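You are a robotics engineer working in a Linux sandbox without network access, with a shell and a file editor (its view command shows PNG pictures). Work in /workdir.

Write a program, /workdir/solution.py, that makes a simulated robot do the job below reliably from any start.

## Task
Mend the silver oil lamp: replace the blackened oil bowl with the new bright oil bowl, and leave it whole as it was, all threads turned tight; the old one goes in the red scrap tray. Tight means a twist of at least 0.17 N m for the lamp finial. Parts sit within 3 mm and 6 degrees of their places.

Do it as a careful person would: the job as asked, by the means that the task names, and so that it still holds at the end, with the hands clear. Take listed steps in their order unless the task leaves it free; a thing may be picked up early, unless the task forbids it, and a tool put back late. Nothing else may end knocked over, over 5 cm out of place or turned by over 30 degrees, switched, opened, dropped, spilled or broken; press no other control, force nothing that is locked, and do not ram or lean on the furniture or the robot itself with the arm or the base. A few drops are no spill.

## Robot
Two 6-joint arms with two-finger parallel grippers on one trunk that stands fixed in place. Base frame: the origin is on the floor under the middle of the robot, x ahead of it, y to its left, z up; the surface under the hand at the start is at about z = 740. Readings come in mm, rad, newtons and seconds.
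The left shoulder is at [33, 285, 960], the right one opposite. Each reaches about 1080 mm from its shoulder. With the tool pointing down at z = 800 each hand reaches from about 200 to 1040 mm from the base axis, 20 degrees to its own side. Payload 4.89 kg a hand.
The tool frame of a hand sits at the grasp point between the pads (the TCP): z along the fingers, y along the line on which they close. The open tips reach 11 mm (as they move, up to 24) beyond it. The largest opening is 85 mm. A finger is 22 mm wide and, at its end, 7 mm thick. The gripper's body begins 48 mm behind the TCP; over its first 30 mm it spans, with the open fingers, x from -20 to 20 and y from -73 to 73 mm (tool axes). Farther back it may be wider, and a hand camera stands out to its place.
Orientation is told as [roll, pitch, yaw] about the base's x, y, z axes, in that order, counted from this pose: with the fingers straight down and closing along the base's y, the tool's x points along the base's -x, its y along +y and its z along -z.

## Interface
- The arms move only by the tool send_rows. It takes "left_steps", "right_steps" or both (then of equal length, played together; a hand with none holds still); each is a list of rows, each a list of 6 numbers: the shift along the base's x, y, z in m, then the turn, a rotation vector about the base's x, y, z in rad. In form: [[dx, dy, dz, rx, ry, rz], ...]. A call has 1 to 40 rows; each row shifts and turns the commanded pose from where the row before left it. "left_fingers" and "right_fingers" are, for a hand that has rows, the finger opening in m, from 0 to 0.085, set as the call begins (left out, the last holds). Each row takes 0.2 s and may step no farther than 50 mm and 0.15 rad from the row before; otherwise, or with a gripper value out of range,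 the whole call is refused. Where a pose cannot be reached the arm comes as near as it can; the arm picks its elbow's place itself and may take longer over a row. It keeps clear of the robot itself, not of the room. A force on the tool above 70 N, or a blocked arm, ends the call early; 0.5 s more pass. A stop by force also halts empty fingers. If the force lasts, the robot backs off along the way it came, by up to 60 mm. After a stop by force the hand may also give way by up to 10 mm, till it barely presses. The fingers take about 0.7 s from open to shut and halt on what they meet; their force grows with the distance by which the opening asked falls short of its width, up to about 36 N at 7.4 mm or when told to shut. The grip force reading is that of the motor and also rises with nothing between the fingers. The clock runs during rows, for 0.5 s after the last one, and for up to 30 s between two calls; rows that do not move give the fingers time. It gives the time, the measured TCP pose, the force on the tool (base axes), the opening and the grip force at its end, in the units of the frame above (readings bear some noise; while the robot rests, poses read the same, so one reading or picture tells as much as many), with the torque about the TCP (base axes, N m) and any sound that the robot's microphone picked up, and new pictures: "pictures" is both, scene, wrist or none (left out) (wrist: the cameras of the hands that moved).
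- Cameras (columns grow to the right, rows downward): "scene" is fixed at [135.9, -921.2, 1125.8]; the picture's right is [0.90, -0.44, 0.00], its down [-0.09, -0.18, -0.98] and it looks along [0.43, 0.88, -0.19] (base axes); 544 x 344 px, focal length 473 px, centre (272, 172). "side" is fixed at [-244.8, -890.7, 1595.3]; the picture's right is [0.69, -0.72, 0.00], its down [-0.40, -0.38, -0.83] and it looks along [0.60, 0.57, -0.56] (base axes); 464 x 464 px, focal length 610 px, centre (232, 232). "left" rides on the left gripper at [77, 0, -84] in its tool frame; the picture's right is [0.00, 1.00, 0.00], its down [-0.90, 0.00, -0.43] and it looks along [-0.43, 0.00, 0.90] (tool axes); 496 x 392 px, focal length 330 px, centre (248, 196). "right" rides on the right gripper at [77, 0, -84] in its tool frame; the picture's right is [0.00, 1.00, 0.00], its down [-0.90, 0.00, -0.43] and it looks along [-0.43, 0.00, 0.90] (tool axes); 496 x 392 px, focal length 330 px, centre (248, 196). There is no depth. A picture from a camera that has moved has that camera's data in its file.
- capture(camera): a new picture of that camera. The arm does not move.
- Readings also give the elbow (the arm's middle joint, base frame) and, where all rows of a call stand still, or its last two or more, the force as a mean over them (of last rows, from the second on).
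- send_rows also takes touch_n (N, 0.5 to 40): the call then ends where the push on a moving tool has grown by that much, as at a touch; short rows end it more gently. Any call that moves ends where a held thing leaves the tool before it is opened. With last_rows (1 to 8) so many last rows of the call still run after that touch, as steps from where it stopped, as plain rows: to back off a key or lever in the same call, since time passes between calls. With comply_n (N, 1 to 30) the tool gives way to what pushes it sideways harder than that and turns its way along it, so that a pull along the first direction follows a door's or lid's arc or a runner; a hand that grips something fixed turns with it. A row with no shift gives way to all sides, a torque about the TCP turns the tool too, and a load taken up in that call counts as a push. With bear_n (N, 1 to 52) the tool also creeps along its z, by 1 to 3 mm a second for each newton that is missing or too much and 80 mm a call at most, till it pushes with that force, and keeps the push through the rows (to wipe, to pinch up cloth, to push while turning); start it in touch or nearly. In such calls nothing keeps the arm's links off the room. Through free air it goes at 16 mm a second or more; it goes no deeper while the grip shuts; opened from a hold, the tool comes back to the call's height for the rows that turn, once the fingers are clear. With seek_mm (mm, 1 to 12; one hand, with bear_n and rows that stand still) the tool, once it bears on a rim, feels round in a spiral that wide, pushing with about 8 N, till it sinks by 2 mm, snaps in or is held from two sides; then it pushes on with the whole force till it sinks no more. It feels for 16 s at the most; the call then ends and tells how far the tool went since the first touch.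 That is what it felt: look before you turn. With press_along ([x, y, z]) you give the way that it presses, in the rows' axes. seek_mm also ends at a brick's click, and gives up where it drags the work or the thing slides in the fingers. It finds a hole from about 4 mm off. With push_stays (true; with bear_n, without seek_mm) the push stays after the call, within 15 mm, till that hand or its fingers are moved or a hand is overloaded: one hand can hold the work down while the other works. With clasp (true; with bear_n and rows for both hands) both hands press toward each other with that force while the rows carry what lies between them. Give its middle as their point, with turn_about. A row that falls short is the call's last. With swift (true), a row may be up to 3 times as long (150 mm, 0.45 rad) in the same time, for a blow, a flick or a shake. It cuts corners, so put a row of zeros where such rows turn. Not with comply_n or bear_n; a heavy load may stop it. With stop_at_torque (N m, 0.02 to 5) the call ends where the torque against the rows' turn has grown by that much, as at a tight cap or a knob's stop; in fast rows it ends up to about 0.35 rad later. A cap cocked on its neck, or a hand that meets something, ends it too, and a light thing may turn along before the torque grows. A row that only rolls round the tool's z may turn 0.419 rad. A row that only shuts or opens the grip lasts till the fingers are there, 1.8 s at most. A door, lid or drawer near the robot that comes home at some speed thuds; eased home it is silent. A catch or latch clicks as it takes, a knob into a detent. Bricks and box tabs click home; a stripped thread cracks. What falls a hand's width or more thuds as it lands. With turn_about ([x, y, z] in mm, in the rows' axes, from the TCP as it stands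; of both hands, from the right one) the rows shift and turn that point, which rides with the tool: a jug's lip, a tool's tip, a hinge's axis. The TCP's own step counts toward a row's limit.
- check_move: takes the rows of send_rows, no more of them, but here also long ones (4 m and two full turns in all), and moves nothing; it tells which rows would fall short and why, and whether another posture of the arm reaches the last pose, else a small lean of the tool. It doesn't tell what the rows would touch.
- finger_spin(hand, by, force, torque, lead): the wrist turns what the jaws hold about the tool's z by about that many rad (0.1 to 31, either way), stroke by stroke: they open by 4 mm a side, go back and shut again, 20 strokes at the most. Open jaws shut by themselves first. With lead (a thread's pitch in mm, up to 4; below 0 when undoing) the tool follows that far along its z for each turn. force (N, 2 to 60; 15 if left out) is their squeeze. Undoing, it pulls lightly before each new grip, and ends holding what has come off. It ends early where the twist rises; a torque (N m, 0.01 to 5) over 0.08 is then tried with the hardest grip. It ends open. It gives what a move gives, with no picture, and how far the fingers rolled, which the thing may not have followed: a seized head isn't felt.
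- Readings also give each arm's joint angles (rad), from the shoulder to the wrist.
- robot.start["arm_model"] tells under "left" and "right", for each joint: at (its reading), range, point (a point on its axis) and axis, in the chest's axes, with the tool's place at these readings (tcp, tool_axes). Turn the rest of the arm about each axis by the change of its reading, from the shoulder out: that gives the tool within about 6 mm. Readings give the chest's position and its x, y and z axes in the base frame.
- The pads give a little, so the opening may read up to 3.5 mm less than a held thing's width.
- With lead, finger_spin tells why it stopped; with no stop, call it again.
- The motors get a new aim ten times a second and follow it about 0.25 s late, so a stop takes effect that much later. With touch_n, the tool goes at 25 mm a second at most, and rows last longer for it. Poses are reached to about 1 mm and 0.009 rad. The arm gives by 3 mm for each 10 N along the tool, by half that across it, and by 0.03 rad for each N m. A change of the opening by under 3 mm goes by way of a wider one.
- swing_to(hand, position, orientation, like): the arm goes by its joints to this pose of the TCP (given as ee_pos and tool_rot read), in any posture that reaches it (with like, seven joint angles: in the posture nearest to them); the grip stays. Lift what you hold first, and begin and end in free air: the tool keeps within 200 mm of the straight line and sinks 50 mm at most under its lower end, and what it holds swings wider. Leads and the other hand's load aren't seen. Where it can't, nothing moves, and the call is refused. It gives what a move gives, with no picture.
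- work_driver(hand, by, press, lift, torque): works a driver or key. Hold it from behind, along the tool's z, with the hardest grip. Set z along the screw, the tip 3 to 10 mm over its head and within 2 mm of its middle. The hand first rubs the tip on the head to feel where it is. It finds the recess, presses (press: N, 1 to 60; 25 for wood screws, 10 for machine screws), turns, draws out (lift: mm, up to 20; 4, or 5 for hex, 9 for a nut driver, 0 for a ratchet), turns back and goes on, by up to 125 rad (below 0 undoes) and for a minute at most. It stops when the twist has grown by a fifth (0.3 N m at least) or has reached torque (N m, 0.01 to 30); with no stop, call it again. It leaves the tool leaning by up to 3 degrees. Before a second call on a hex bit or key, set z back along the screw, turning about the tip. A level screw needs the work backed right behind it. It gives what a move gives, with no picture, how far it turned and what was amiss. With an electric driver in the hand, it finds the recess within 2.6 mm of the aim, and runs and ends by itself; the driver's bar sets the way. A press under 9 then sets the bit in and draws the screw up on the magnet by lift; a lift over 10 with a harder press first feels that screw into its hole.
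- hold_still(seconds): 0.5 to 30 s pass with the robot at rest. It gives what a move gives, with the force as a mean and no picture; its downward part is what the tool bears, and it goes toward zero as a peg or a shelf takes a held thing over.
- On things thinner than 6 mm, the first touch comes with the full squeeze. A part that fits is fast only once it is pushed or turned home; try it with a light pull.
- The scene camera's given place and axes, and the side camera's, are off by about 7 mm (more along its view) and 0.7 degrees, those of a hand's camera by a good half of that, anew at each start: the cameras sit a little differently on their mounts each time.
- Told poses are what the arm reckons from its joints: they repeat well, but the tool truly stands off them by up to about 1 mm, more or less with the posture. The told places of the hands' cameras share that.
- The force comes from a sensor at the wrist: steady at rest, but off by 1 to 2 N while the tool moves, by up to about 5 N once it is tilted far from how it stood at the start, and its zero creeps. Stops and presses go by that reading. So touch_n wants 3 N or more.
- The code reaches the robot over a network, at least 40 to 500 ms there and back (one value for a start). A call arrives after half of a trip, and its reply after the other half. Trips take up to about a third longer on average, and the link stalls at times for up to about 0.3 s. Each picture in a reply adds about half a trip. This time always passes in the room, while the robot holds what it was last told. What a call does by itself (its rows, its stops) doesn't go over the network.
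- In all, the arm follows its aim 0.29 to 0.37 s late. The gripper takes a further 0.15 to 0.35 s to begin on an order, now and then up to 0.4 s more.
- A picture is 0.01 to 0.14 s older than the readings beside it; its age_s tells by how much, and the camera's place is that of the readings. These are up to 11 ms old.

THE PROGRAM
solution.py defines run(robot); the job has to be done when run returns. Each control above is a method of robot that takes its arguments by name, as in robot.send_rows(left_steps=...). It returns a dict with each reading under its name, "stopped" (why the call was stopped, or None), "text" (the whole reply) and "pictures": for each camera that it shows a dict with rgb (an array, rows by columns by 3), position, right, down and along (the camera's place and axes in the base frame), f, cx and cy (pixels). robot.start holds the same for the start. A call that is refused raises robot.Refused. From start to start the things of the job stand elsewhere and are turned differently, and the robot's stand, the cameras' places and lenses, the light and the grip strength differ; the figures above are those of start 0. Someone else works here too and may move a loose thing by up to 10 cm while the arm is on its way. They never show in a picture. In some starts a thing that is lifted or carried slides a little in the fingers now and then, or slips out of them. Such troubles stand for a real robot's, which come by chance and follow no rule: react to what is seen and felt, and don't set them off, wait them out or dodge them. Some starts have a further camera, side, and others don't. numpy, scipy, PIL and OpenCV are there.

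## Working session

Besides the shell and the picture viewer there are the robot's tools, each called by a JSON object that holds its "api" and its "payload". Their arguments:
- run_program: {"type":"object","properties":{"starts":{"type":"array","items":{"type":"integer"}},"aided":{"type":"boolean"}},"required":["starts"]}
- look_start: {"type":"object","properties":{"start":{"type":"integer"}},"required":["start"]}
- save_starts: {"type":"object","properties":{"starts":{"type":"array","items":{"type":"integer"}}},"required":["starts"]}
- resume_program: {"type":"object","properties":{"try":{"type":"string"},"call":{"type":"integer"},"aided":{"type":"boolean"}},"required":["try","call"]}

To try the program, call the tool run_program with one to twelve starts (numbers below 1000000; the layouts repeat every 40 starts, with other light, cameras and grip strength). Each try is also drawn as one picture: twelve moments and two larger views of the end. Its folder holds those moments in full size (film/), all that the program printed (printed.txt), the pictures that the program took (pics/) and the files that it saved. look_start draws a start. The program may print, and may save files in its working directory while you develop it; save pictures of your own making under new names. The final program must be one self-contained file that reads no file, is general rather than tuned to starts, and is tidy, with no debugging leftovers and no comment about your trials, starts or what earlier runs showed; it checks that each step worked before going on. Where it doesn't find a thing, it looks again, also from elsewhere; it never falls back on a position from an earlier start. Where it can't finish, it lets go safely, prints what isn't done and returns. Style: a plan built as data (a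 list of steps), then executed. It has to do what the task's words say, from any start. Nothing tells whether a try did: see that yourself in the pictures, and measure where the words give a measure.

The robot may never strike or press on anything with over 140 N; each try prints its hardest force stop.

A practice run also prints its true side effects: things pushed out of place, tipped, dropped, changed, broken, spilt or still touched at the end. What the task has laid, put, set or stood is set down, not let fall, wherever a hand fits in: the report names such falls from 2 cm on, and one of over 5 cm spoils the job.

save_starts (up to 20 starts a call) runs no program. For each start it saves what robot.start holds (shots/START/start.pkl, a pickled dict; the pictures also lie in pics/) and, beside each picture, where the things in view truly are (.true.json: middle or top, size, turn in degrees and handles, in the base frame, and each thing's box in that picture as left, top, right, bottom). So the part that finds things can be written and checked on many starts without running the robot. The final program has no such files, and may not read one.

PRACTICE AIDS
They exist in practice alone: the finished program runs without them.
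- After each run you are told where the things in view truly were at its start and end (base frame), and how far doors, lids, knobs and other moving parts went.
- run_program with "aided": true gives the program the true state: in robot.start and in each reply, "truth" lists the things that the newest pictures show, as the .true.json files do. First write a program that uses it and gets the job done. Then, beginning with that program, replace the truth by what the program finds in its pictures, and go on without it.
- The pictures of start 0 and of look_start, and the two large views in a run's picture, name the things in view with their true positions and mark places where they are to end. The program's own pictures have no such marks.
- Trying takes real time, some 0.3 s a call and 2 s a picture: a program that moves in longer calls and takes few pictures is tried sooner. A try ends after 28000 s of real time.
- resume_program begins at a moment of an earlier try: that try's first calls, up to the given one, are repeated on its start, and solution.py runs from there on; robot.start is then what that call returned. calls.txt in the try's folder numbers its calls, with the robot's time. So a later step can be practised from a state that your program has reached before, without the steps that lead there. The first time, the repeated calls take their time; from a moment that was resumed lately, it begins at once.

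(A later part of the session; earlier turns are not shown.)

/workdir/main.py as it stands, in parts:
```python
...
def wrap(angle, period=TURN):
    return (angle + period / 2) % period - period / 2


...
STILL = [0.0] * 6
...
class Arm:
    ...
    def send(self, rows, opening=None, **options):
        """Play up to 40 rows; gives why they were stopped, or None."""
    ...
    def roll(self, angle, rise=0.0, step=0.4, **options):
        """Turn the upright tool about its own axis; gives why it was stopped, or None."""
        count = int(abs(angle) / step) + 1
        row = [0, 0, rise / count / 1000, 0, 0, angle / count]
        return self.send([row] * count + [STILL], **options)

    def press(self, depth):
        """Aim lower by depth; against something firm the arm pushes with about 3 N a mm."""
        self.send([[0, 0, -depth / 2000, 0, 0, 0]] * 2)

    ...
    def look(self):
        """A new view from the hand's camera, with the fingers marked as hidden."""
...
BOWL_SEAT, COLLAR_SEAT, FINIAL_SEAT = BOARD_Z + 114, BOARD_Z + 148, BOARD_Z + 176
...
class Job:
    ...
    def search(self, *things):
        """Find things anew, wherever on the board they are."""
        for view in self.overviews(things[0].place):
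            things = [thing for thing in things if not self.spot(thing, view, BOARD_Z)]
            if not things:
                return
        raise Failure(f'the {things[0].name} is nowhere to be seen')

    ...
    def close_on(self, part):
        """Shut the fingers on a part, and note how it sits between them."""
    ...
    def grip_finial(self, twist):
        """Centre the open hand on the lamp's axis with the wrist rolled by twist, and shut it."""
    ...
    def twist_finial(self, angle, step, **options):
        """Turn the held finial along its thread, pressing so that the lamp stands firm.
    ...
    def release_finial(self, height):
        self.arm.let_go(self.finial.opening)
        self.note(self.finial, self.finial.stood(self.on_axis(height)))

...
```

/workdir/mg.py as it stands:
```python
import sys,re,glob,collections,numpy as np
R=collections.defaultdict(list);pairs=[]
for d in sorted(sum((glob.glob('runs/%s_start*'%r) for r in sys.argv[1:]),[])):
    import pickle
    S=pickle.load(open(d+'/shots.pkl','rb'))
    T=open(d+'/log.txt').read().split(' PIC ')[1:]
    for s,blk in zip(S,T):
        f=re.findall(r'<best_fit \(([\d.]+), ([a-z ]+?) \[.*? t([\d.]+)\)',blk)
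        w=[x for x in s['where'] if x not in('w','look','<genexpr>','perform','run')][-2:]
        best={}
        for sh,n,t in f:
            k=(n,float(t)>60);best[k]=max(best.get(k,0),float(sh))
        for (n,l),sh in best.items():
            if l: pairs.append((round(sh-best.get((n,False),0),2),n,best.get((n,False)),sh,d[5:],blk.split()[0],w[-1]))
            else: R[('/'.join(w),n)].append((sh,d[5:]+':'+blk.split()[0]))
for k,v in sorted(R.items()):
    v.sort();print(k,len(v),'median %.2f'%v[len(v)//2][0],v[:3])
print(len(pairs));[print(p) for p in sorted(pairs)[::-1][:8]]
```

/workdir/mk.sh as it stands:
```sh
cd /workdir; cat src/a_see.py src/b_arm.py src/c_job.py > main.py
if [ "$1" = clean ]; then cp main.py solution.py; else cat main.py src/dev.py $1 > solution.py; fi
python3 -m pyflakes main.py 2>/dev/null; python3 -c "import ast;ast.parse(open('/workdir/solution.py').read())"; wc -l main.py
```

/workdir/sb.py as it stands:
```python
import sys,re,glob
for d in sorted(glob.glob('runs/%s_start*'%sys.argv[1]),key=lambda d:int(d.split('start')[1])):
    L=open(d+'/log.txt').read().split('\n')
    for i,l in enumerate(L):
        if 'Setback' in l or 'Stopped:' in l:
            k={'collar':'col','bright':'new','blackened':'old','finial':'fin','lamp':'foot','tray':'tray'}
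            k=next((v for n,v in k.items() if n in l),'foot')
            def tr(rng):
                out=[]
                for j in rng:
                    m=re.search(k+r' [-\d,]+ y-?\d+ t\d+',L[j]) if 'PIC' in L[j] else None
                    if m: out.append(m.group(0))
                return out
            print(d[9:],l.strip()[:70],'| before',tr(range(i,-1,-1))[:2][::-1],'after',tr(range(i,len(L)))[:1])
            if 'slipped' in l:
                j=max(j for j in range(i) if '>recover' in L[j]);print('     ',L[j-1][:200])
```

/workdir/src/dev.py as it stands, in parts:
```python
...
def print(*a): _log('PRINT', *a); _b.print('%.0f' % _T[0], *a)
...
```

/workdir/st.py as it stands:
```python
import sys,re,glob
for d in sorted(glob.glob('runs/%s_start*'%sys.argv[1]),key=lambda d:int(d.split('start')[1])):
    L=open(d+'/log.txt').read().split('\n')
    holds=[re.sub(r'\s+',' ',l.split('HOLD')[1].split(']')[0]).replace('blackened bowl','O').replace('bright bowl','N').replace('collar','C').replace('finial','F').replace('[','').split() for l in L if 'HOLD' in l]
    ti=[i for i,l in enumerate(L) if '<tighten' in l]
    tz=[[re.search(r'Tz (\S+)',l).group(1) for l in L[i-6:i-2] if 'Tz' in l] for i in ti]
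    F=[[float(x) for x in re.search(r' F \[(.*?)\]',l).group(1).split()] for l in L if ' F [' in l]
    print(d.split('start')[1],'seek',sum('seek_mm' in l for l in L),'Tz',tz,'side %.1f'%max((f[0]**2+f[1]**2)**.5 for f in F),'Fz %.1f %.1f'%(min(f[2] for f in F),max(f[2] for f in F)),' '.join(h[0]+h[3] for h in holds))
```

{"api": "run_program", "payload": {"starts": [1010,1011,1012,1013,1014,1015,1016,1017,1018,1019,1020,1025], "aided": true}}

```text
start 1010: the program ran to its end; ended at 535 s after 301 calls; force stops 0; side effects: none; picture: runs/023_start1010/film.png
truly, at the start (base frame, mm): lamp foot middle [363.0, -111.0, 846.0], turned -84.0 degrees; lamp stem middle [363.0, -111.0, 825.0], turned -84.0 degrees; bright oil bowl middle [506.0, 115.0, 769.0], turned 81.0 degrees; fluted lamp collar middle [363.0, -111.0, 914.0], turned -84.0 degrees; lamp finial middle [363.0, -111.0, 949.0], turned -84.0 degrees; blackened oil bowl middle [363.0, -111.0, 883.0], turned -84.0 degrees; scrap tray top [405.0, -260.0, 756.0], turned -90.0 degrees; lamp leaflet middle [758.0, -91.0, 873.0], turned -102.0 degrees; blue work board middle [415.0, -100.0, 746.0], turned -90.0 degrees; blue work t-shirt middle [599.0, 341.0, 790.0], its own corners (two of the hem, then the upper outer ends) [[556.0, 242.0, 746.0], [574.0, 274.0, 745.0], [639.0, 244.0, 774.0], [624.0, 244.0, 748.0]], the middle of its top edge [620.0, 400.0, 822.0], 13% lying open; red scrap tray middle [405.0, -260.0, 764.0], turned -90.0 degrees
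truly, at the end (base frame, mm): lamp foot middle [364.0, -110.0, 846.0], turned -82.0 degrees; lamp stem middle [364.0, -110.0, 825.0], turned -82.0 degrees; bright oil bowl middle [364.0, -110.0, 883.0], turned 61.0 degrees; fluted lamp collar middle [364.0, -110.0, 914.0], turned -95.0 degrees; lamp finial middle [364.0, -110.0, 949.0], turned 167.0 degrees; blackened oil bowl middle [405.0, -259.0, 773.0], turned -108.0 degrees; scrap tray top [405.0, -260.0, 756.0], turned -90.0 degrees; folded blue t-shirt middle [646.0, -586.0, 769.0], turned -89.0 degrees
140 Setback: the finial slipped out of the fingers.
259 Setback: the bright bowl is not between the fingers.
278 Setback: the bright bowl slipped out of the fingers.
535 The lamp is mended, its finial tightened to 0.23 N m, and the blackened bowl is in the scrap tray.

start 1011: the program ran to its end; ended at 580 s after 261 calls; force stops 0; side effects: none; picture: runs/023_start1011/film.png
truly, at the start (base frame, mm): lamp foot middle [439.0, -105.0, 846.0], turned -77.0 degrees; lamp stem middle [439.0, -105.0, 825.0], turned -77.0 degrees; bright oil bowl middle [512.0, 93.0, 769.0], turned 62.0 degrees; fluted lamp collar middle [439.0, -105.0, 914.0], turned -77.0 degrees; lamp finial middle [439.0, -105.0, 949.0], turned -77.0 degrees; blackened oil bowl middle [439.0, -105.0, 883.0], turned -77.0 degrees; scrap tray top [405.0, -260.0, 756.0], turned -90.0 degrees; blue work t-shirt middle [599.0, 341.0, 790.0], its own corners (two of the hem, then the upper outer ends) [[556.0, 242.0, 746.0], [574.0, 274.0, 745.0], [639.0, 244.0, 774.0], [624.0, 244.0, 748.0]], the middle of its top edge [620.0, 400.0, 822.0], 13% lying open; lamp leaflet middle [706.0, -97.0, 873.0], turned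 -86.0 degrees; folded blue t-shirt middle [646.0, -586.0, 769.0], turned -89.0 degrees; washing basket middle [685.0, 344.0, 770.0], turned -90.0 degrees; folded blue t-shirt middle [659.0, -583.0, 749.0], turned -91.0 degrees
truly, at the end (base frame, mm): lamp foot middle [439.0, -105.0, 846.0], turned -78.0 degrees; lamp stem middle [439.0, -105.0, 825.0], turned -78.0 degrees; bright oil bowl middle [439.0, -105.0, 883.0], turned 66.0 degrees; fluted lamp collar middle [440.0, -104.0, 914.0], turned -78.0 degrees; lamp finial middle [439.0, -105.0, 949.0], turned 9.0 degrees; blackened oil bowl middle [405.0, -259.0, 773.0], turned -98.0 degrees; scrap tray top [405.0, -260.0, 756.0], turned -90.0 degrees; folded blue t-shirt middle [646.0, -586.0, 769.0], turned -89.0 degrees
580 The lamp is mended, its finial tightened to 0.24 N m, and the blackened bowl is in the scrap tray.

start 1012: the program ran to its end; ended at 519 s after 263 calls; force stops 0; side effects: none; picture: runs/023_start1012/film.png
truly, at the start (base frame, mm): lamp foot middle [371.0, -142.0, 846.0], turned -100.0 degrees; lamp stem middle [371.0, -142.0, 825.0], turned -100.0 degrees; bright oil bowl middle [511.0, 54.0, 769.0], turned -60.0 degrees; fluted lamp collar middle [371.0, -142.0, 914.0], turned -100.0 degrees; lamp finial middle [371.0, -142.0, 949.0], turned -100.0 degrees; blackened oil bowl middle [371.0, -142.0, 883.0], turned -100.0 degrees; scrap tray top [405.0, -310.0, 756.0], turned -90.0 degrees; red scrap tray middle [405.0, -310.0, 764.0], turned -90.0 degrees
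truly, at the end (base frame, mm): lamp foot middle [372.0, -142.0, 846.0], turned -101.0 degrees; lamp stem middle [372.0, -142.0, 825.0], turned -101.0 degrees; bright oil bowl middle [373.0, -142.0, 883.0], turned -101.0 degrees; fluted lamp collar middle [373.0, -142.0, 914.0], turned -102.0 degrees; lamp finial middle [372.0, -142.0, 949.0], turned 8.0 degrees; blackened oil bowl middle [405.0, -310.0, 773.0], turned -131.0 degrees; scrap tray top [405.0, -310.0, 756.0], turned -90.0 degrees; folded blue t-shirt middle [645.0, -636.0, 769.0], turned -90.0 degrees
519 The lamp is mended, its finial tightened to 0.27 N m, and the blackened bowl is in the scrap tray.

start 1013: the program ran to its end; ended at 481 s after 260 calls; force stops 0; side effects: none; picture: runs/023_start1013/film.png
truly, at the start (base frame, mm): lamp foot middle [456.0, -115.0, 846.0], turned -100.0 degrees; lamp stem middle [456.0, -115.0, 825.0], turned -100.0 degrees; bright oil bowl middle [657.0, 33.0, 769.0], turned 4.0 degrees; fluted lamp collar middle [456.0, -115.0, 914.0], turned -100.0 degrees; lamp finial middle [456.0, -115.0, 949.0], turned -100.0 degrees; blackened oil bowl middle [456.0, -115.0, 883.0], turned -100.0 degrees; scrap tray top [505.0, -260.0, 756.0], turned -90.0 degrees; red scrap tray middle [505.0, -260.0, 764.0], turned -90.0 degrees
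truly, at the end (base frame, mm): lamp foot middle [457.0, -115.0, 846.0], turned -100.0 degrees; lamp stem middle [457.0, -115.0, 825.0], turned -101.0 degrees; bright oil bowl middle [458.0, -115.0, 883.0], turned -26.0 degrees; fluted lamp collar middle [457.0, -116.0, 914.0], turned -102.0 degrees; lamp finial middle [457.0, -115.0, 949.0], turned 4.0 degrees; blackened oil bowl middle [505.0, -260.0, 773.0], turned -125.0 degrees; scrap tray top [505.0, -260.0, 756.0], turned -90.0 degrees
481 The lamp is mended, its finial tightened to 0.27 N m, and the blackened bowl is in the scrap tray.

start 1014: the program ran to its end; ended at 674 s after 291 calls; force stops 0; side effects: none; picture: runs/023_start1014/film.png
truly, at the start (base frame, mm): lamp foot middle [443.0, -167.0, 846.0], turned -97.0 degrees; lamp stem middle [443.0, -167.0, 825.0], turned -97.0 degrees; bright oil bowl middle [450.0, -21.0, 769.0], turned -172.0 degrees; fluted lamp collar middle [443.0, -167.0, 914.0], turned -97.0 degrees; lamp finial middle [443.0, -167.0, 949.0], turned -97.0 degrees; blackened oil bowl middle [443.0, -167.0, 883.0], turned -97.0 degrees; scrap tray top [405.0, -310.0, 756.0], turned -90.0 degrees; red scrap tray middle [405.0, -310.0, 764.0], turned -90.0 degrees
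truly, at the end (base frame, mm): lamp foot middle [445.0, -167.0, 846.0], turned -97.0 degrees; lamp stem middle [445.0, -167.0, 825.0], turned -98.0 degrees; bright oil bowl middle [445.0, -166.0, 883.0], turned -170.0 degrees; fluted lamp collar middle [444.0, -167.0, 914.0], turned -104.0 degrees; lamp finial middle [445.0, -167.0, 949.0], turned 2.0 degrees; blackened oil bowl middle [405.0, -310.0, 773.0], turned -123.0 degrees; scrap tray top [405.0, -310.0, 756.0], turned -90.0 degrees; folded blue t-shirt middle [646.0, -636.0, 769.0], turned -89.0 degrees
316 Setback: the bright bowl is not between the fingers.
322 Setback: the bright bowl is not as it was last seen.
366 Setback: the bright bowl is not turned as the old one was.
674 The lamp is mended, its finial tightened to 0.23 N m, and the blackened bowl is in the scrap tray.

start 1015: the program ran to its end; ended at 523 s after 260 calls; force stops 0; side effects: none; picture: runs/023_start1015/film.png
truly, at the start (base frame, mm): lamp foot middle [389.0, -57.0, 846.0], turned -79.0 degrees; lamp stem middle [389.0, -57.0, 825.0], turned -79.0 degrees; bright oil bowl middle [430.0, 156.0, 769.0], turned 127.0 degrees; fluted lamp collar middle [389.0, -57.0, 914.0], turned -79.0 degrees; lamp finial middle [389.0, -57.0, 949.0], turned -79.0 degrees; blackened oil bowl middle [389.0, -57.0, 883.0], turned -79.0 degrees; scrap tray top [405.0, -210.0, 756.0], turned -90.0 degrees; lamp leaflet middle [755.0, -101.0, 873.0], turned -94.0 degrees
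truly, at the end (base frame, mm): lamp foot middle [390.0, -57.0, 846.0], turned -79.0 degrees; lamp stem middle [390.0, -57.0, 825.0], turned -79.0 degrees; bright oil bowl middle [390.0, -56.0, 883.0], turned 136.0 degrees; fluted lamp collar middle [390.0, -56.0, 914.0], turned -93.0 degrees; lamp finial middle [390.0, -57.0, 949.0], turned 17.0 degrees; blackened oil bowl middle [406.0, -210.0, 773.0], turned -100.0 degrees; scrap tray top [405.0, -210.0, 756.0], turned -90.0 degrees; folded blue t-shirt middle [646.0, -536.0, 769.0], turned -89.0 degrees
523 The lamp is mended, its finial tightened to 0.23 N m, and the blackened bowl is in the scrap tray.

start 1016: the program ran to its end; ended at 514 s after 267 calls; force stops 0; side effects: none; picture: runs/023_start1016/film.png
truly, at the start (base frame, mm): lamp foot middle [396.0, -9.0, 846.0], turned -74.0 degrees; lamp stem middle [396.0, -9.0, 825.0], turned -74.0 degrees; bright oil bowl middle [578.0, -31.0, 769.0], turned -171.0 degrees; fluted lamp collar middle [396.0, -9.0, 914.0], turned -74.0 degrees; lamp finial middle [396.0, -9.0, 949.0], turned -74.0 degrees; blackened oil bowl middle [396.0, -9.0, 883.0], turned -74.0 degrees; scrap tray top [423.0, -178.0, 756.0], turned 103.0 degrees; blue work t-shirt middle [649.0, 341.0, 790.0], its own corners (two of the hem, then the upper outer ends) [[606.0, 242.0, 746.0], [624.0, 274.0, 745.0], [689.0, 244.0, 774.0], [674.0, 244.0, 748.0]], the middle of its top edge [670.0, 400.0, 822.0], 13% lying open
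truly, at the end (base frame, mm): lamp foot middle [397.0, -8.0, 846.0], turned -73.0 degrees; lamp stem middle [397.0, -8.0, 825.0], turned -73.0 degrees; bright oil bowl middle [398.0, -8.0, 883.0], turned -145.0 degrees; fluted lamp collar middle [397.0, -8.0, 914.0], turned -74.0 degrees; lamp finial middle [397.0, -8.0, 949.0], turned 31.0 degrees; blackened oil bowl middle [423.0, -178.0, 773.0], turned -94.0 degrees; scrap tray top [423.0, -178.0, 756.0], turned 103.0 degrees
514 The lamp is mended, its finial tightened to 0.23 N m, and the blackened bowl is in the scrap tray.

start 1017: the program ran to its end; ended at 541 s after 274 calls; force stops 0; side effects: none; picture: runs/023_start1017/film.png
truly, at the start (base frame, mm): lamp foot middle [348.0, -45.0, 846.0], turned -115.0 degrees; lamp stem middle [348.0, -45.0, 825.0], turned -115.0 degrees; bright oil bowl middle [477.0, 130.0, 769.0], turned -173.0 degrees; fluted lamp collar middle [348.0, -45.0, 914.0], turned -115.0 degrees; lamp finial middle [348.0, -45.0, 949.0], turned -115.0 degrees; blackened oil bowl middle [348.0, -45.0, 883.0], turned -115.0 degrees; scrap tray top [405.0, -210.0, 756.0], turned -90.0 degrees; blue work t-shirt middle [599.0, 390.0, 790.0], its own corners (two of the hem, then the upper outer ends) [[556.0, 291.0, 746.0], [575.0, 324.0, 745.0], [639.0, 294.0, 774.0], [624.0, 294.0, 748.0]], the middle of its top edge [620.0, 449.0, 822.0], 13% lying open; lamp leaflet middle [744.0, -16.0, 873.0], turned -85.0 degrees; red scrap tray middle [405.0, -210.0, 764.0], turned -90.0 degrees; washing basket middle [685.0, 394.0, 770.0], turned -90.0 degrees
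truly, at the end (base frame, mm): lamp foot middle [350.0, -45.0, 846.0], turned -116.0 degrees; lamp stem middle [350.0, -45.0, 825.0], turned -116.0 degrees; bright oil bowl middle [349.0, -45.0, 883.0], turned 173.0 degrees; fluted lamp collar middle [350.0, -45.0, 914.0], turned -116.0 degrees; lamp finial middle [350.0, -45.0, 949.0], turned -16.0 degrees; blackened oil bowl middle [405.0, -210.0, 773.0], turned -140.0 degrees; scrap tray top [405.0, -210.0, 756.0], turned -90.0 degrees; folded blue t-shirt middle [645.0, -536.0, 769.0], turned -90.0 degrees
262 Setback: the bright bowl is not as it was last seen.
541 The lamp is mended, its finial tightened to 0.24 N m, and the blackened bowl is in the scrap tray.

start 1018: the program ran to its end; ended at 586 s after 277 calls; force stops 0; side effects: none; picture: runs/023_start1018/film.png
truly, at the start (base frame, mm): lamp foot middle [470.0, -65.0, 846.0], turned -84.0 degrees; lamp stem middle [470.0, -65.0, 825.0], turned -84.0 degrees; bright oil bowl middle [453.0, 113.0, 769.0], turned -46.0 degrees; fluted lamp collar middle [470.0, -65.0, 914.0], turned -84.0 degrees; lamp finial middle [470.0, -65.0, 949.0], turned -84.0 degrees; blackened oil bowl middle [470.0, -65.0, 883.0], turned -84.0 degrees; scrap tray top [405.0, -210.0, 756.0], turned -90.0 degrees; folded blue t-shirt middle [645.0, -536.0, 769.0], turned -90.0 degrees; red scrap tray middle [405.0, -210.0, 764.0], turned -90.0 degrees; lamp leaflet middle [706.0, 28.0, 873.0], turned -93.0 degrees; folded blue t-shirt middle [659.0, -534.0, 749.0], turned -91.0 degrees; blue work board middle [415.0, -50.0, 746.0], turned -90.0 degrees
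truly, at the end (base frame, mm): lamp foot middle [471.0, -65.0, 846.0], turned -84.0 degrees; lamp stem middle [471.0, -65.0, 825.0], turned -84.0 degrees; bright oil bowl middle [471.0, -64.0, 883.0], turned -83.0 degrees; fluted lamp collar middle [471.0, -65.0, 914.0], turned -97.0 degrees; lamp finial middle [471.0, -65.0, 949.0], turned 17.0 degrees; blackened oil bowl middle [405.0, -210.0, 773.0], turned -99.0 degrees; scrap tray top [405.0, -210.0, 756.0], turned -90.0 degrees; folded blue t-shirt middle [645.0, -536.0, 769.0], turned -90.0 degrees
280 Setback: the bright bowl slipped out of the fingers.
586 The lamp is mended, its finial tightened to 0.26 N m, and the blackened bowl is in the scrap tray.

start 1019: the program ran to its end; ended at 509 s after 272 calls; force stops 0; side effects: none; picture: runs/023_start1019/film.png
truly, at the start (base frame, mm): lamp foot middle [425.0, -51.0, 846.0], turned -95.0 degrees; lamp stem middle [425.0, -51.0, 825.0], turned -95.0 degrees; bright oil bowl middle [589.0, -24.0, 769.0], turned 116.0 degrees; fluted lamp collar middle [425.0, -51.0, 914.0], turned -95.0 degrees; lamp finial middle [425.0, -51.0, 949.0], turned -95.0 degrees; blackened oil bowl middle [425.0, -51.0, 883.0], turned -95.0 degrees; scrap tray top [455.0, -210.0, 756.0], turned -90.0 degrees; blue work board middle [465.0, -50.0, 746.0], turned -90.0 degrees; lamp leaflet middle [771.0, -120.0, 873.0], turned -91.0 degrees; folded blue t-shirt middle [696.0, -536.0, 769.0], turned -89.0 degrees; red scrap tray middle [455.0, -210.0, 764.0], turned -90.0 degrees
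truly, at the end (base frame, mm): lamp foot middle [426.0, -50.0, 846.0], turned -96.0 degrees; lamp stem middle [426.0, -50.0, 825.0], turned -96.0 degrees; bright oil bowl middle [427.0, -50.0, 883.0], turned 121.0 degrees; fluted lamp collar middle [426.0, -50.0, 914.0], turned -96.0 degrees; lamp finial middle [426.0, -50.0, 949.0], turned 6.0 degrees; blackened oil bowl middle [454.0, -210.0, 773.0], turned -115.0 degrees; scrap tray top [455.0, -210.0, 756.0], turned -90.0 degrees
509 The lamp is mended, its finial tightened to 0.24 N m, and the blackened bowl is in the scrap tray.

start 1020: the program ran to its end; ended at 545 s after 260 calls; force stops 0; side effects: none; picture: runs/023_start1020/film.png
truly, at the start (base frame, mm): lamp foot middle [336.0, -4.0, 846.0], turned -122.0 degrees; lamp stem middle [336.0, -4.0, 825.0], turned -122.0 degrees; bright oil bowl middle [522.0, 86.0, 769.0], turned -164.0 degrees; fluted lamp collar middle [336.0, -4.0, 914.0], turned -122.0 degrees; lamp finial middle [336.0, -4.0, 949.0], turned -122.0 degrees; blackened oil bowl middle [336.0, -4.0, 883.0], turned -122.0 degrees; scrap tray top [405.0, -210.0, 756.0], turned -90.0 degrees; blue work t-shirt middle [599.0, 390.0, 790.0], its own corners (two of the hem, then the upper outer ends) [[556.0, 291.0, 746.0], [575.0, 324.0, 745.0], [639.0, 294.0, 774.0], [624.0, 294.0, 748.0]], the middle of its top edge [620.0, 449.0, 822.0], 13% lying open; washing basket middle [685.0, 394.0, 770.0], turned -90.0 degrees
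truly, at the end (base frame, mm): lamp foot middle [337.0, -3.0, 846.0], turned -122.0 degrees; lamp stem middle [337.0, -3.0, 825.0], turned -122.0 degrees; bright oil bowl middle [337.0, -3.0, 883.0], turned 166.0 degrees; fluted lamp collar middle [337.0, -4.0, 914.0], turned -122.0 degrees; lamp finial middle [337.0, -3.0, 949.0], turned -15.0 degrees; blackened oil bowl middle [405.0, -210.0, 773.0], turned -151.0 degrees; scrap tray top [405.0, -210.0, 756.0], turned -90.0 degrees; folded blue t-shirt middle [645.0, -536.0, 769.0], turned -90.0 degrees
545 The lamp is mended, its finial tightened to 0.28 N m, and the blackened bowl is in the scrap tray.

start 1025: the program ran to its end; ended at 582 s after 293 calls; force stops 0; side effects: none; picture: runs/023_start1025/film.png
truly, at the start (base frame, mm): lamp foot middle [801.0, 19.0, 846.0], turned -29.0 degrees; lamp stem middle [801.0, 19.0, 825.0], turned -29.0 degrees; bright oil bowl middle [907.0, 171.0, 769.0], turned 141.0 degrees; fluted lamp collar middle [801.0, 19.0, 914.0], turned -29.0 degrees; lamp finial middle [801.0, 19.0, 949.0], turned -29.0 degrees; blackened oil bowl middle [801.0, 19.0, 883.0], turned -29.0 degrees; scrap tray top [1001.0, -74.0, 756.0], turned -45.0 degrees
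truly, at the end (base frame, mm): lamp foot middle [801.0, 19.0, 846.0], turned -30.0 degrees; lamp stem middle [801.0, 19.0, 825.0], turned -30.0 degrees; bright oil bowl middle [802.0, 19.0, 883.0], turned 114.0 degrees; fluted lamp collar middle [801.0, 19.0, 914.0], turned -31.0 degrees; lamp finial middle [801.0, 19.0, 949.0], turned 69.0 degrees; blackened oil bowl middle [1000.0, -73.0, 773.0], turned -39.0 degrees; scrap tray top [1001.0, -74.0, 756.0], turned -45.0 degrees; wooden cloth tray middle [608.0, 672.0, 750.0], turned 45.0 degrees
582 The lamp is mended, its finial tightened to 0.24 N m, and the blackened bowl is in the scrap tray.
```

```bash
cd /workdir && python3 st.py 023; python3 sb.py 023 | cut -c1-210; python3 mg.py 023 | sed 's/023_start//g' | awk '{print substr($0,1,110)}' | grep -v "median 1.00 \[(0.9\|median 1.00 \[(1"
```

```text
1010 seek 1 Tz [['0.15', '0.17', '0.21', '0.26']] side 4.7 Fz -2.7 10.8 F24.8 F24.5 F24.5 C24.7 C24.1 O31.1 O31. N31.3 N32.3 N36.7 C24.7 C24.7 F24.8 F24.7
1011 seek 0 Tz [['0.16', '0.2', '0.23', '0.25']] side 2.6 Fz -2.0 10.3 F21.7 C24.1 C24.2 O32. O31.3 N31.9 N31.8 C24.1 C24.2 F24.2 F24.2
1012 seek 0 Tz [['0.21', '0.22', '0.24', '0.29']] side 3.2 Fz -1.8 10.3 F21.8 C24.4 C24.4 O32.5 O32. N32. N31.9 C24.7 C24.7 F24.7 F24.5
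1013 seek 0 Tz [['0.22', '0.21', '0.25', '0.28']] side 4.0 Fz -2.4 9.1 F21.7 C24.9 C24.2 O31.9 O47.1 N32.5 N34.4 C24.6 C27.2 F24.6 F24.1
1014 seek 0 Tz [['0.16', '0.18', '0.21', '0.26']] side 4.1 Fz -1.9 11.1 F22.3 C23.4 C23.2 O32.3 O32.2 N32.5 N32.5 N31.8 C24.3 C24.3 F24.4 F24.1
1015 seek 0 Tz [['0.15', '0.19', '0.22', '0.25']] side 4.1 Fz -2.0 8.4 F23.8 C24.9 C24.6 O32.1 O31.8 N32.2 N32.1 C24.3 C24.3 F24.3 F24.1
1016 seek 1 Tz [['0.16', '0.15', '0.22', '0.25']] side 3.3 Fz -1.4 9.7 F21.5 C24.3 C24.3 O31.8 O31.5 N32.5 N32.4 C24.7 C24.7 F24.3 F24.4
1017 seek 0 Tz [['0.16', '0.17', '0.25', '0.24']] side 4.6 Fz -1.5 10.0 F21.3 C24.7 C24.1 O31.5 O31.2 N32.5 N32.4 C24.9 C24.9 F24.6 F24.5
1018 seek 1 Tz [['0.18', '0.2', '0.23', '0.29']] side 5.6 Fz -1.7 9.3 F21.9 C23.9 C23.5 O32.1 O31.8 N32. N32. N31.9 C24.9 C24.9 F24.9 F24.5
1019 seek 0 Tz [['0.04', '0.19', '0.21', '0.28']] side 3.0 Fz -1.4 7.7 F19.7 C24.7 C24. O32.3 O32.1 N32. N31.9 C24.4 C24.5 F25. F24.6
1020 seek 0 Tz [['0.18', '0.22', '0.24', '0.31']] side 5.4 Fz -1.7 11.3 F21.8 C24.7 C24.4 O32.2 O31.7 N32.1 N31.9 C24.8 C24.8 F24.7 F24.5
1025 seek 0 Tz [['0.18', '0.22', '0.2', '0.27']] side 4.1 Fz -2.9 5.6 F17.9 C24.7 C24.9 O32.9 O33.2 N31.9 N31.8 C24.5 C24.5 F24.1 F24.
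start1010 140.2 PRINT Setback: the finial slipped out of the fingers. | before ['fin 363,-110,932 y105 t0', 'fin 363,-110,933 y71 t0'] after ['fin 364,-110,934 y26 t0']
       137.8  #77 r 7 [ 0.   0.  32.5] 0.00 touch_n=4.5 -> [ 363.7 -110.4  992.2] j7 -2.85 F [-2.3 -2.6 10.8] Tz -0.02 w 7.5 stopped in row 7 (right hand): the force on the tool changed by as much as was as
start1010 259.3 PRINT Setback: the bright bowl is not between the fingers. | before ['new 506,115,752 y81 t0', 'new 462,45,752 y84 t0'] after ['new 462,45,752 y84 t0']
start1010 277.5 PRINT Setback: the bright bowl slipped out of the fingers. | before ['new 462,45,752 y84 t0', 'new 461,44,752 y90 t0'] after ['new 461,44,752 y90 t0']
       276.1  #157 r 6 [ 0.   0.  73.1] 0.00 -> [462.   45.4 857.2] j7 0.00 F [-0.4  0.  -0.9] Tz -0.02 w 0.0 stopped in row 6 (right hand): the held thing left the tool; the commanded pose is now the measu
start1014 316.0 PRINT Setback: the bright bowl is not between the fingers. | before ['new 450,-21,752 y-172 t0', 'new 456,39,745 y-176 t13'] after ['new 458,44,752 y-175 t0']
start1014 322.3 PRINT Setback: the bright bowl is not as it was last seen. | before ['new 456,39,745 y-176 t13', 'new 458,44,752 y-175 t0'] after ['new 458,44,752 y-175 t0']
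start1014 366.1 PRINT Setback: the bright bowl is not turned as the old one was. | before ['new 444,-167,972 y-170 t0', 'new 444,-167,866 y-165 t0'] after ['new 444,-167,866 y-165 t0']
start1017 261.8 PRINT Setback: the bright bowl is not as it was last seen. | before ['new 477,130,752 y-173 t0', 'new 507,206,752 y-167 t0'] after ['new 507,206,752 y-167 t0']
start1018 280.4 PRINT Setback: the bright bowl slipped out of the fingers. | before ['new 453,113,752 y-47 t0', 'new 456,108,752 y-49 t0'] after ['new 456,108,752 y-49 t0']
       278.5  #133 r 6 [ 0.   0.  72.8] 0.00 -> [453.6 113.1 857.5] j7 0.01 F [-0.8 -0.3 -0.4] Tz 0.01 w 0.0
('carry/pick', 'blackened bowl') 1 median 0.64 [(0.64, '1025:24')]
('carry/pick', 'bright bowl') 16 median 0.82 [(0.38, '1014:23'), (0.74, '1017:24'), (0.77, '1013:23')]
('carry/pick', 'collar') 12 median 0.77 [(0.73, '1015:28'), (0.75, '1025:33'), (0.76, '1011:28')]
('carry/pick', 'finial') 12 median 0.76 [(0.59, '1013:32'), (0.65, '1018:36'), (0.66, '1017:33')]
('carry/to_board', 'collar') 12 median 0.91 [(0.82, '1010:19'), (0.84, '1014:16'), (0.86, '1012:16')]
('carry/to_board', 'finial') 12 median 0.81 [(0.75, '1011:12'), (0.76, '1014:12'), (0.76, '1020:12')]
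('carry/to_rod', 'bright bowl') 13 median 0.66 [(0.54, '1012:26'), (0.62, '1013:26'), (0.62, '1014:29')]
('check_lamp/hover', 'bright bowl') 12 median 0.68 [(0.65, '1015:42'), (0.65, '1016:42'), (0.67, '1010:51')]
('check_lamp/hover', 'finial') 12 median 0.82 [(0.73, '1013:42'), (0.76, '1010:51'), (0.77, '1014:48')]
('enter_rod/hover', 'bright bowl') 12 median 0.89 [(0.8, '1011:25'), (0.8, '1018:29'), (0.87, '1014:28')]
('enter_rod/hover', 'collar') 12 median 0.89 [(0.54, '1018:34'), (0.57, '1014:36'), (0.6, '1011:30')]
('enter_rod/hover', 'finial') 12 median 0.83 [(0.72, '1014:40'), (0.77, '1015:34'), (0.79, '1010:43')]
('lift/slide_along_rod', 'finial') 1 median 0.84 [(0.84, '1010:14')]
('pick/calibrate', 'lamp') 3 median 0.95 [(0.95, '1025:20'), (0.95, '1025:22'), (0.99, '1025:21')]
('pick/close_on', 'bright bowl') 14 median 0.88 [(0.73, '1013:24'), (0.74, '1016:24'), (0.75, '1017:25')]
('pick/close_on', 'collar') 12 median 0.85 [(0.83, '1011:29'), (0.83, '1015:29'), (0.83, '1019:29')]
('pick/close_on', 'finial') 12 median 0.70 [(0.57, '1013:33'), (0.65, '1020:33'), (0.66, '1019:33')]
('pick/hover', 'blackened bowl') 12 median 0.84 [(0.69, '1025:23'), (0.79, '1016:18'), (0.81, '1019:18')]
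('pick/hover', 'bright bowl') 19 median 0.99 [(0.72, '1014:30'), (0.81, '1014:24'), (0.97, '1020:22')]
('pick/hover', 'collar') 12 median 0.78 [(0.72, '1015:27'), (0.76, '1010:36'), (0.77, '1011:27')]
('pick/hover', 'finial') 13 median 0.82 [(0.78, '1014:37'), (0.78, '1018:35'), (0.81, '1010:40')]
('search/overviews', 'blackened bowl') 12 median 0.94 [(0.84, '1014:49'), (0.92, '1010:52'), (0.92, '1011:43')
('search/overviews', 'scrap tray') 12 median 0.89 [(0.73, '1025:48'), (0.82, '1015:43'), (0.82, '1020:43')]
('survey/overviews', 'blackened bowl') 13 median 0.89 [(0.32, '1025:0'), (0.84, '1010:0'), (0.87, '1025:1')]
('survey/overviews', 'bright bowl') 12 median 0.98 [(0.92, '1020:0'), (0.92, '1025:1'), (0.93, '1011:0')]
('survey/overviews', 'scrap tray') 12 median 0.88 [(0.68, '1025:1'), (0.78, '1019:0'), (0.79, '1015:0')]
('to_board/set_down', 'collar') 12 median 0.78 [(0.72, '1015:17'), (0.73, '1017:17'), (0.75, '1010:20')]
('to_board/set_down', 'finial') 12 median 0.84 [(0.76, '1014:13'), (0.78, '1011:13'), (0.78, '1012:13')]
('to_tray/hover', 'blackened bowl') 12 median 0.99 [(0.65, '1025:25'), (0.94, '1020:20'), (0.96, '1015:20')]
('to_tray/hover', 'scrap tray') 12 median 0.81 [(0.61, '1025:25'), (0.79, '1010:23'), (0.8, '1011:20')]
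('to_tray/set_down', 'blackened bowl') 12 median 0.98 [(0.9, '1025:26'), (0.94, '1016:21'), (0.95, '1014:21')]
1
(0.03, 'finial', 0.59, 0.62, '1013', '32', 'pick')
```

```bash
cd /workdir && cat > src/probe.py <<'E'

def probe(job, sign, n):
    arm = job.arm
    z = []
    job.grip_finial(0.0); arm.press(3.5)
    for _ in range(6): arm.send([STILL] * 2); z.append(arm.torque)
    out = []
    for i in range(n + 1):
        if i: arm.roll(sign * 0.03)
        t = [arm.torque]
        for _ in range(2): arm.send([STILL] * 2); t.append(arm.torque)
        arm.look(); T = {x['name']: x['yaw'] for x in _shots[-1]['truth']}
        out.append('%.2f/%d' % (np.mean(t), wrap(T['lamp finial'] - T['lamp foot'], 360)))
    print('PROBE', sign, 'zero %.3f sd %.3f' % (np.mean(z), np.std(z)), *out)
    arm.press(-3.5); job.release_finial(FINIAL_SEAT)
def back(job):
    job.grip_finial(-1.0); job.twist_finial(3.0, 0.2); job.release_finial(FINIAL_SEAT + 0.5)
PLAN = PLAN[:2] + [('p', probe, 1, 10), ('b', back), PLAN[9], ('p', probe, 1, 10), ('b', back), PLAN[9], ('p', probe, -1, 8), PLAN[-1]]
E
sh mk.sh src/probe.py; python3 - <<'E'
import re,glob,numpy as np
for d in sorted(glob.glob('/workdir/runs/02[03]_start*')):
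    L=open(d+'/log.txt').read().split('\n')
    a=max(i for i,l in enumerate(L) if '>tighten' in l);b=max(i for i,l in enumerate(L) if '<tighten' in l)
    z=[float(re.search(r'Tz (\S+)',l).group(1)) for l in L[a-12:b+4] if 'Tz' in l and float(re.search(r' w (\S+)',l).group(1))>35]
    print('%.3f'%np.mean(z),end=' ')
E
```

```text
1302 main.py
0.003 0.005 -0.007 -0.001 0.008 0.000 -0.003 0.017 -0.011 0.001 -0.015 0.013 -0.020 0.009 0.025 0.011 0.013 -0.005 -0.001 -0.007 0.015 -0.039 -0.005 -0.030 
```

{"api": "run_program", "payload": {"starts": [1010,1025], "aided": true}}

```text
start 1010: the program ran to its end; ended at 274 s after 253 calls; force stops 0; side effects: none; picture: runs/024_start1010/film.png
truly, at the start (base frame, mm): lamp foot middle [363.0, -111.0, 846.0], turned -84.0 degrees; lamp stem middle [363.0, -111.0, 825.0], turned -84.0 degrees; bright oil bowl middle [506.0, 115.0, 769.0], turned 81.0 degrees; fluted lamp collar middle [363.0, -111.0, 914.0], turned -84.0 degrees; lamp finial middle [363.0, -111.0, 949.0], turned -84.0 degrees; blackened oil bowl middle [363.0, -111.0, 883.0], turned -84.0 degrees; scrap tray top [405.0, -260.0, 756.0], turned -90.0 degrees; lamp leaflet middle [758.0, -91.0, 873.0], turned -102.0 degrees; blue work board middle [415.0, -100.0, 746.0], turned -90.0 degrees; blue work t-shirt middle [599.0, 341.0, 790.0], its own corners (two of the hem, then the upper outer ends) [[556.0, 242.0, 746.0], [574.0, 274.0, 745.0], [639.0, 244.0, 774.0], [624.0, 244.0, 748.0]], the middle of its top edge [620.0, 400.0, 822.0], 13% lying open; red scrap tray middle [405.0, -260.0, 764.0], turned -90.0 degrees
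truly, at the end (base frame, mm): lamp foot middle [364.0, -109.0, 846.0], turned -84.0 degrees; lamp stem middle [364.0, -109.0, 825.0], turned -84.0 degrees; bright oil bowl middle [506.0, 116.0, 769.0], turned 81.0 degrees; fluted lamp collar middle [364.0, -109.0, 914.0], turned -84.0 degrees; lamp finial middle [364.0, -109.0, 949.0], turned -107.0 degrees; blackened oil bowl middle [364.0, -109.0, 883.0], turned -84.0 degrees; scrap tray top [405.0, -260.0, 756.0], turned -90.0 degrees; folded blue t-shirt middle [646.0, -586.0, 769.0], turned -89.0 degrees
83 PROBE 1 zero 0.008 sd 0.009 0.01/0 -0.07/1 -0.06/2 -0.06/3 -0.08/5 -0.05/6 -0.05/7 -0.07/7 -0.05/9 -0.04/10 -0.06/11
178 PROBE 1 zero -0.020 sd 0.006 -0.02/-19 -0.14/-18 -0.15/-16 -0.14/-15 -0.14/-14 -0.12/-12 -0.11/-10 -0.10/-8 -0.09/-7 -0.11/-5 -0.10/-3
262 PROBE -1 zero -0.090 sd 0.008 -0.08/-20 0.01/-20 0.09/-20 0.13/-20 0.15/-20 0.17/-20 0.20/-21 0.21/-22 0.22/-23
274 The lamp is mended, its finial tightened to 0.24 N m, and the blackened bowl is in the scrap tray.

start 1025: the program ran to its end; ended at 348 s after 270 calls; force stops 0; side effects: none; picture: runs/024_start1025/film.png
truly, at the start (base frame, mm): lamp foot middle [801.0, 19.0, 846.0], turned -29.0 degrees; lamp stem middle [801.0, 19.0, 825.0], turned -29.0 degrees; bright oil bowl middle [907.0, 171.0, 769.0], turned 141.0 degrees; fluted lamp collar middle [801.0, 19.0, 914.0], turned -29.0 degrees; lamp finial middle [801.0, 19.0, 949.0], turned -29.0 degrees; blackened oil bowl middle [801.0, 19.0, 883.0], turned -29.0 degrees; scrap tray top [1001.0, -74.0, 756.0], turned -45.0 degrees
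truly, at the end (base frame, mm): lamp foot middle [801.0, 19.0, 846.0], turned -30.0 degrees; lamp stem middle [801.0, 19.0, 825.0], turned -30.0 degrees; bright oil bowl middle [907.0, 171.0, 769.0], turned 141.0 degrees; fluted lamp collar middle [801.0, 19.0, 914.0], turned -30.0 degrees; lamp finial middle [801.0, 19.0, 949.0], turned -50.0 degrees; blackened oil bowl middle [801.0, 19.0, 883.0], turned -30.0 degrees; scrap tray top [1001.0, -74.0, 756.0], turned -45.0 degrees; wooden cloth tray middle [608.0, 672.0, 750.0], turned 45.0 degrees
106 PROBE 1 zero 0.037 sd 0.007 0.04/-1 0.01/-1 0.03/-1 -0.01/-1 -0.04/0 -0.05/1 -0.05/3 -0.05/4 -0.02/6 -0.05/7 -0.04/9
228 PROBE 1 zero -0.040 sd 0.010 -0.04/-17 -0.13/-15 -0.14/-13 -0.11/-12 -0.11/-10 -0.08/-8 -0.10/-6 -0.08/-4 -0.06/-2 -0.08/0 -0.07/1
335 PROBE -1 zero -0.037 sd 0.007 -0.03/-20 0.06/-19 0.03/-19 0.00/-19 -0.01/-19 -0.02/-19 0.05/-19 0.11/-19 0.13/-20
348 The lamp is mended, its finial tightened to 0.25 N m, and the blackened bowl is in the scrap tray.
```

```bash
cd /workdir && cat > src/probe.py <<'E'

def probe(job):
    arm = job.arm
    def mean(n):
        t = []
        for _ in range(n): arm.send([STILL] * 2); t.append(arm.torque)
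        return np.mean(t)
    job.grip_finial(1.2); job.release_finial(FINIAL_SEAT); z0 = mean(8)
    job.close_on(job.finial); arm.press(3.5)
    out = []
    for i in range(24):
        arm.roll(-0.07); t0 = arm.torque; t = mean(3)
        arm.look(); T = {x['name']: x['yaw'] for x in _shots[-1]['truth']}
        out.append('%.2f,%.2f/%d/%d' % (t0, t, wrap(T['lamp finial'] - T['lamp foot'], 360), T['lamp foot']))
    f = arm.force[2]
    arm.press(-3.5); job.release_finial(FINIAL_SEAT)
    print('PROBE zero %.3f %.3f Fz %.1f' % (z0, mean(8), f), *out)
PLAN = PLAN[:2] + [('p', probe), PLAN[-1]]
E
sh mk.sh src/probe.py
```

```text
1302 main.py
```

{"api": "run_program", "payload": {"starts": [1012,1025,1013,1014], "aided": true}}

```text
start 1012: the program ran to its end; ended at 199 s after 168 calls; force stops 0; side effects: none; picture: runs/025_start1012/film.png
truly, at the start (base frame, mm): lamp foot middle [371.0, -142.0, 846.0], turned -100.0 degrees; lamp stem middle [371.0, -142.0, 825.0], turned -100.0 degrees; bright oil bowl middle [511.0, 54.0, 769.0], turned -60.0 degrees; fluted lamp collar middle [371.0, -142.0, 914.0], turned -100.0 degrees; lamp finial middle [371.0, -142.0, 949.0], turned -100.0 degrees; blackened oil bowl middle [371.0, -142.0, 883.0], turned -100.0 degrees; scrap tray top [405.0, -310.0, 756.0], turned -90.0 degrees; red scrap tray middle [405.0, -310.0, 764.0], turned -90.0 degrees
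truly, at the end (base frame, mm): lamp foot middle [371.0, -142.0, 846.0], turned -103.0 degrees; lamp stem middle [371.0, -142.0, 825.0], turned -103.0 degrees; bright oil bowl middle [511.0, 54.0, 769.0], turned -60.0 degrees; fluted lamp collar middle [371.0, -142.0, 914.0], turned -103.0 degrees; lamp finial middle [371.0, -142.0, 949.0], turned -132.0 degrees; blackened oil bowl middle [371.0, -142.0, 883.0], turned -103.0 degrees; scrap tray top [405.0, -310.0, 756.0], turned -90.0 degrees; folded blue t-shirt middle [645.0, -636.0, 769.0], turned -90.0 degrees
189 PROBE zero 0.029 0.026 Fz 2.6 0.16,0.10/-5/-100 0.21,0.11/-8/-101 0.28,0.11/-13/-101 0.30,0.12/-17/-101 0.36,0.17/-21/-101 0.43,0.21/-25/-101 0.38,0.21/-27/-101 0.34,0.17/-27/-101 0.29,0.15/-27/-101 0.26,0.16/-28/-101 0.20,0.11/-27/-102 0.14,0.08/-27/-102 0.08,0.01/-27/-102 0.09,0.05/-27/-102 0.30,0.17/-27/-102 0.49,0.26/-28/-102 0.37,0.21/-29/-102 0.32,0.20/-29/-102 0.31,0.21/-30/-102 0.25,0.17/-30/-102 0.21,0.12/-30/-102 0.12,0.02/-30/-102 0.06,0.01/-29/-103 0.22,0.12/-29/-103
199 The lamp is mended, its finial tightened to 0.00 N m, and the blackened bowl is in the scrap tray.

start 1025: the program ran to its end; ended at 221 s after 175 calls; force stops 0; side effects: none; picture: runs/025_start1025/film.png
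truly, at the start (base frame, mm): lamp foot middle [801.0, 19.0, 846.0], turned -29.0 degrees; lamp stem middle [801.0, 19.0, 825.0], turned -29.0 degrees; bright oil bowl middle [907.0, 171.0, 769.0], turned 141.0 degrees; fluted lamp collar middle [801.0, 19.0, 914.0], turned -29.0 degrees; lamp finial middle [801.0, 19.0, 949.0], turned -29.0 degrees; blackened oil bowl middle [801.0, 19.0, 883.0], turned -29.0 degrees; scrap tray top [1001.0, -74.0, 756.0], turned -45.0 degrees
truly, at the end (base frame, mm): lamp foot middle [803.0, 17.0, 846.0], turned -35.0 degrees; lamp stem middle [803.0, 17.0, 825.0], turned -35.0 degrees; bright oil bowl middle [907.0, 171.0, 769.0], turned 141.0 degrees; fluted lamp collar middle [803.0, 17.0, 914.0], turned -35.0 degrees; lamp finial middle [803.0, 17.0, 949.0], turned -63.0 degrees; blackened oil bowl middle [803.0, 17.0, 883.0], turned -35.0 degrees; scrap tray top [1001.0, -75.0, 756.0], turned -45.0 degrees; wooden cloth tray middle [608.0, 672.0, 750.0], turned 45.0 degrees
210 PROBE zero -0.006 -0.005 Fz 2.5 0.14,0.05/-4/-29 0.16,0.07/-8/-29 0.19,0.07/-13/-29 0.18,0.07/-15/-30 0.28,0.11/-19/-30 0.27,0.08/-20/-30 0.17,0.07/-20/-30 0.15,0.06/-20/-30 0.12,0.06/-20/-30 0.07,0.02/-20/-30 0.09,0.00/-20/-30 0.25,0.08/-21/-30 0.35,0.15/-23/-30 0.40,0.14/-24/-32 0.37,0.18/-27/-32 0.31,0.14/-28/-32 0.33,0.14/-28/-32 0.18,0.09/-28/-33 0.21,0.11/-28/-33 0.14,0.09/-28/-33 0.08,0.02/-28/-33 -0.03,-0.05/-28/-33 0.16,0.08/-28/-33 0.27,0.14/-29/-34
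221 The lamp is mended, its finial tightened to 0.00 N m, and the blackened bowl is in the scrap tray.

start 1013: the program ran to its end; ended at 187 s after 170 calls; force stops 0; side effects: none; picture: runs/025_start1013/film.png
truly, at the start (base frame, mm): lamp foot middle [456.0, -115.0, 846.0], turned -100.0 degrees; lamp stem middle [456.0, -115.0, 825.0], turned -100.0 degrees; bright oil bowl middle [657.0, 33.0, 769.0], turned 4.0 degrees; fluted lamp collar middle [456.0, -115.0, 914.0], turned -100.0 degrees; lamp finial middle [456.0, -115.0, 949.0], turned -100.0 degrees; blackened oil bowl middle [456.0, -115.0, 883.0], turned -100.0 degrees; scrap tray top [505.0, -260.0, 756.0], turned -90.0 degrees; red scrap tray middle [505.0, -260.0, 764.0], turned -90.0 degrees
truly, at the end (base frame, mm): lamp foot middle [456.0, -115.0, 846.0], turned -102.0 degrees; lamp stem middle [456.0, -115.0, 825.0], turned -102.0 degrees; bright oil bowl middle [657.0, 33.0, 769.0], turned 4.0 degrees; fluted lamp collar middle [456.0, -115.0, 914.0], turned -103.0 degrees; lamp finial middle [456.0, -115.0, 949.0], turned -130.0 degrees; blackened oil bowl middle [456.0, -115.0, 883.0], turned -102.0 degrees; scrap tray top [505.0, -260.0, 756.0], turned -90.0 degrees
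177 PROBE zero 0.013 0.029 Fz 3.4 0.16,0.09/-4/-100 0.21,0.10/-8/-100 0.23,0.09/-12/-100 0.26,0.12/-16/-100 0.31,0.16/-20/-100 0.34,0.18/-22/-100 0.29,0.15/-22/-101 0.25,0.13/-22/-101 0.22,0.15/-23/-101 0.16,0.11/-23/-101 0.14,0.09/-23/-101 0.04,0.01/-23/-101 0.20,0.13/-23/-101 0.37,0.19/-24/-101 0.41,0.20/-26/-101 0.36,0.20/-26/-101 0.30,0.17/-27/-101 0.31,0.16/-27/-101 0.24,0.17/-27/-102 0.20,0.11/-27/-102 0.16,0.06/-27/-102 0.12,0.10/-27/-102 0.22,0.14/-27/-102 0.39,0.20/-27/-102
186 The lamp is mended, its finial tightened to 0.00 N m, and the blackened bowl is in the scrap tray.

start 1014: the program ran to its end; ended at 274 s after 173 calls; force stops 0; side effects: none; picture: runs/025_start1014/film.png
truly, at the start (base frame, mm): lamp foot middle [443.0, -167.0, 846.0], turned -97.0 degrees; lamp stem middle [443.0, -167.0, 825.0], turned -97.0 degrees; bright oil bowl middle [450.0, -21.0, 769.0], turned -172.0 degrees; fluted lamp collar middle [443.0, -167.0, 914.0], turned -97.0 degrees; lamp finial middle [443.0, -167.0, 949.0], turned -97.0 degrees; blackened oil bowl middle [443.0, -167.0, 883.0], turned -97.0 degrees; scrap tray top [405.0, -310.0, 756.0], turned -90.0 degrees; red scrap tray middle [405.0, -310.0, 764.0], turned -90.0 degrees
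truly, at the end (base frame, mm): lamp foot middle [445.0, -168.0, 846.0], turned -101.0 degrees; lamp stem middle [445.0, -168.0, 825.0], turned -101.0 degrees; bright oil bowl middle [450.0, -21.0, 769.0], turned -172.0 degrees; fluted lamp collar middle [445.0, -168.0, 914.0], turned -102.0 degrees; lamp finial middle [445.0, -168.0, 949.0], turned -130.0 degrees; blackened oil bowl middle [445.0, -168.0, 883.0], turned -101.0 degrees; scrap tray top [405.0, -310.0, 756.0], turned -90.0 degrees; folded blue t-shirt middle [646.0, -636.0, 769.0], turned -89.0 degrees
262 PROBE zero 0.007 0.015 Fz 3.0 0.16,0.06/-4/-97 0.17,0.06/-8/-97 0.24,0.08/-12/-97 0.19,0.07/-14/-97 0.19,0.08/-13/-98 0.11,0.03/-13/-98 0.05,-0.01/-13/-98 0.08,0.00/-13/-98 0.22,0.11/-14/-98 0.27,0.11/-18/-98 0.32,0.11/-21/-98 0.38,0.14/-24/-98 0.40,0.15/-27/-98 0.32,0.15/-27/-98 0.31,0.15/-27/-99 0.25,0.13/-28/-99 0.25,0.11/-28/-99 0.19,0.06/-28/-99 0.12,0.03/-28/-99 0.09,0.04/-28/-99 0.16,0.08/-28/-99 0.30,0.15/-28/-99 0.45,0.21/-28/-101 0.37,0.18/-29/-101
273 The lamp is mended, its finial tightened to 0.00 N m, and the blackened bowl is in the scrap tray.
```

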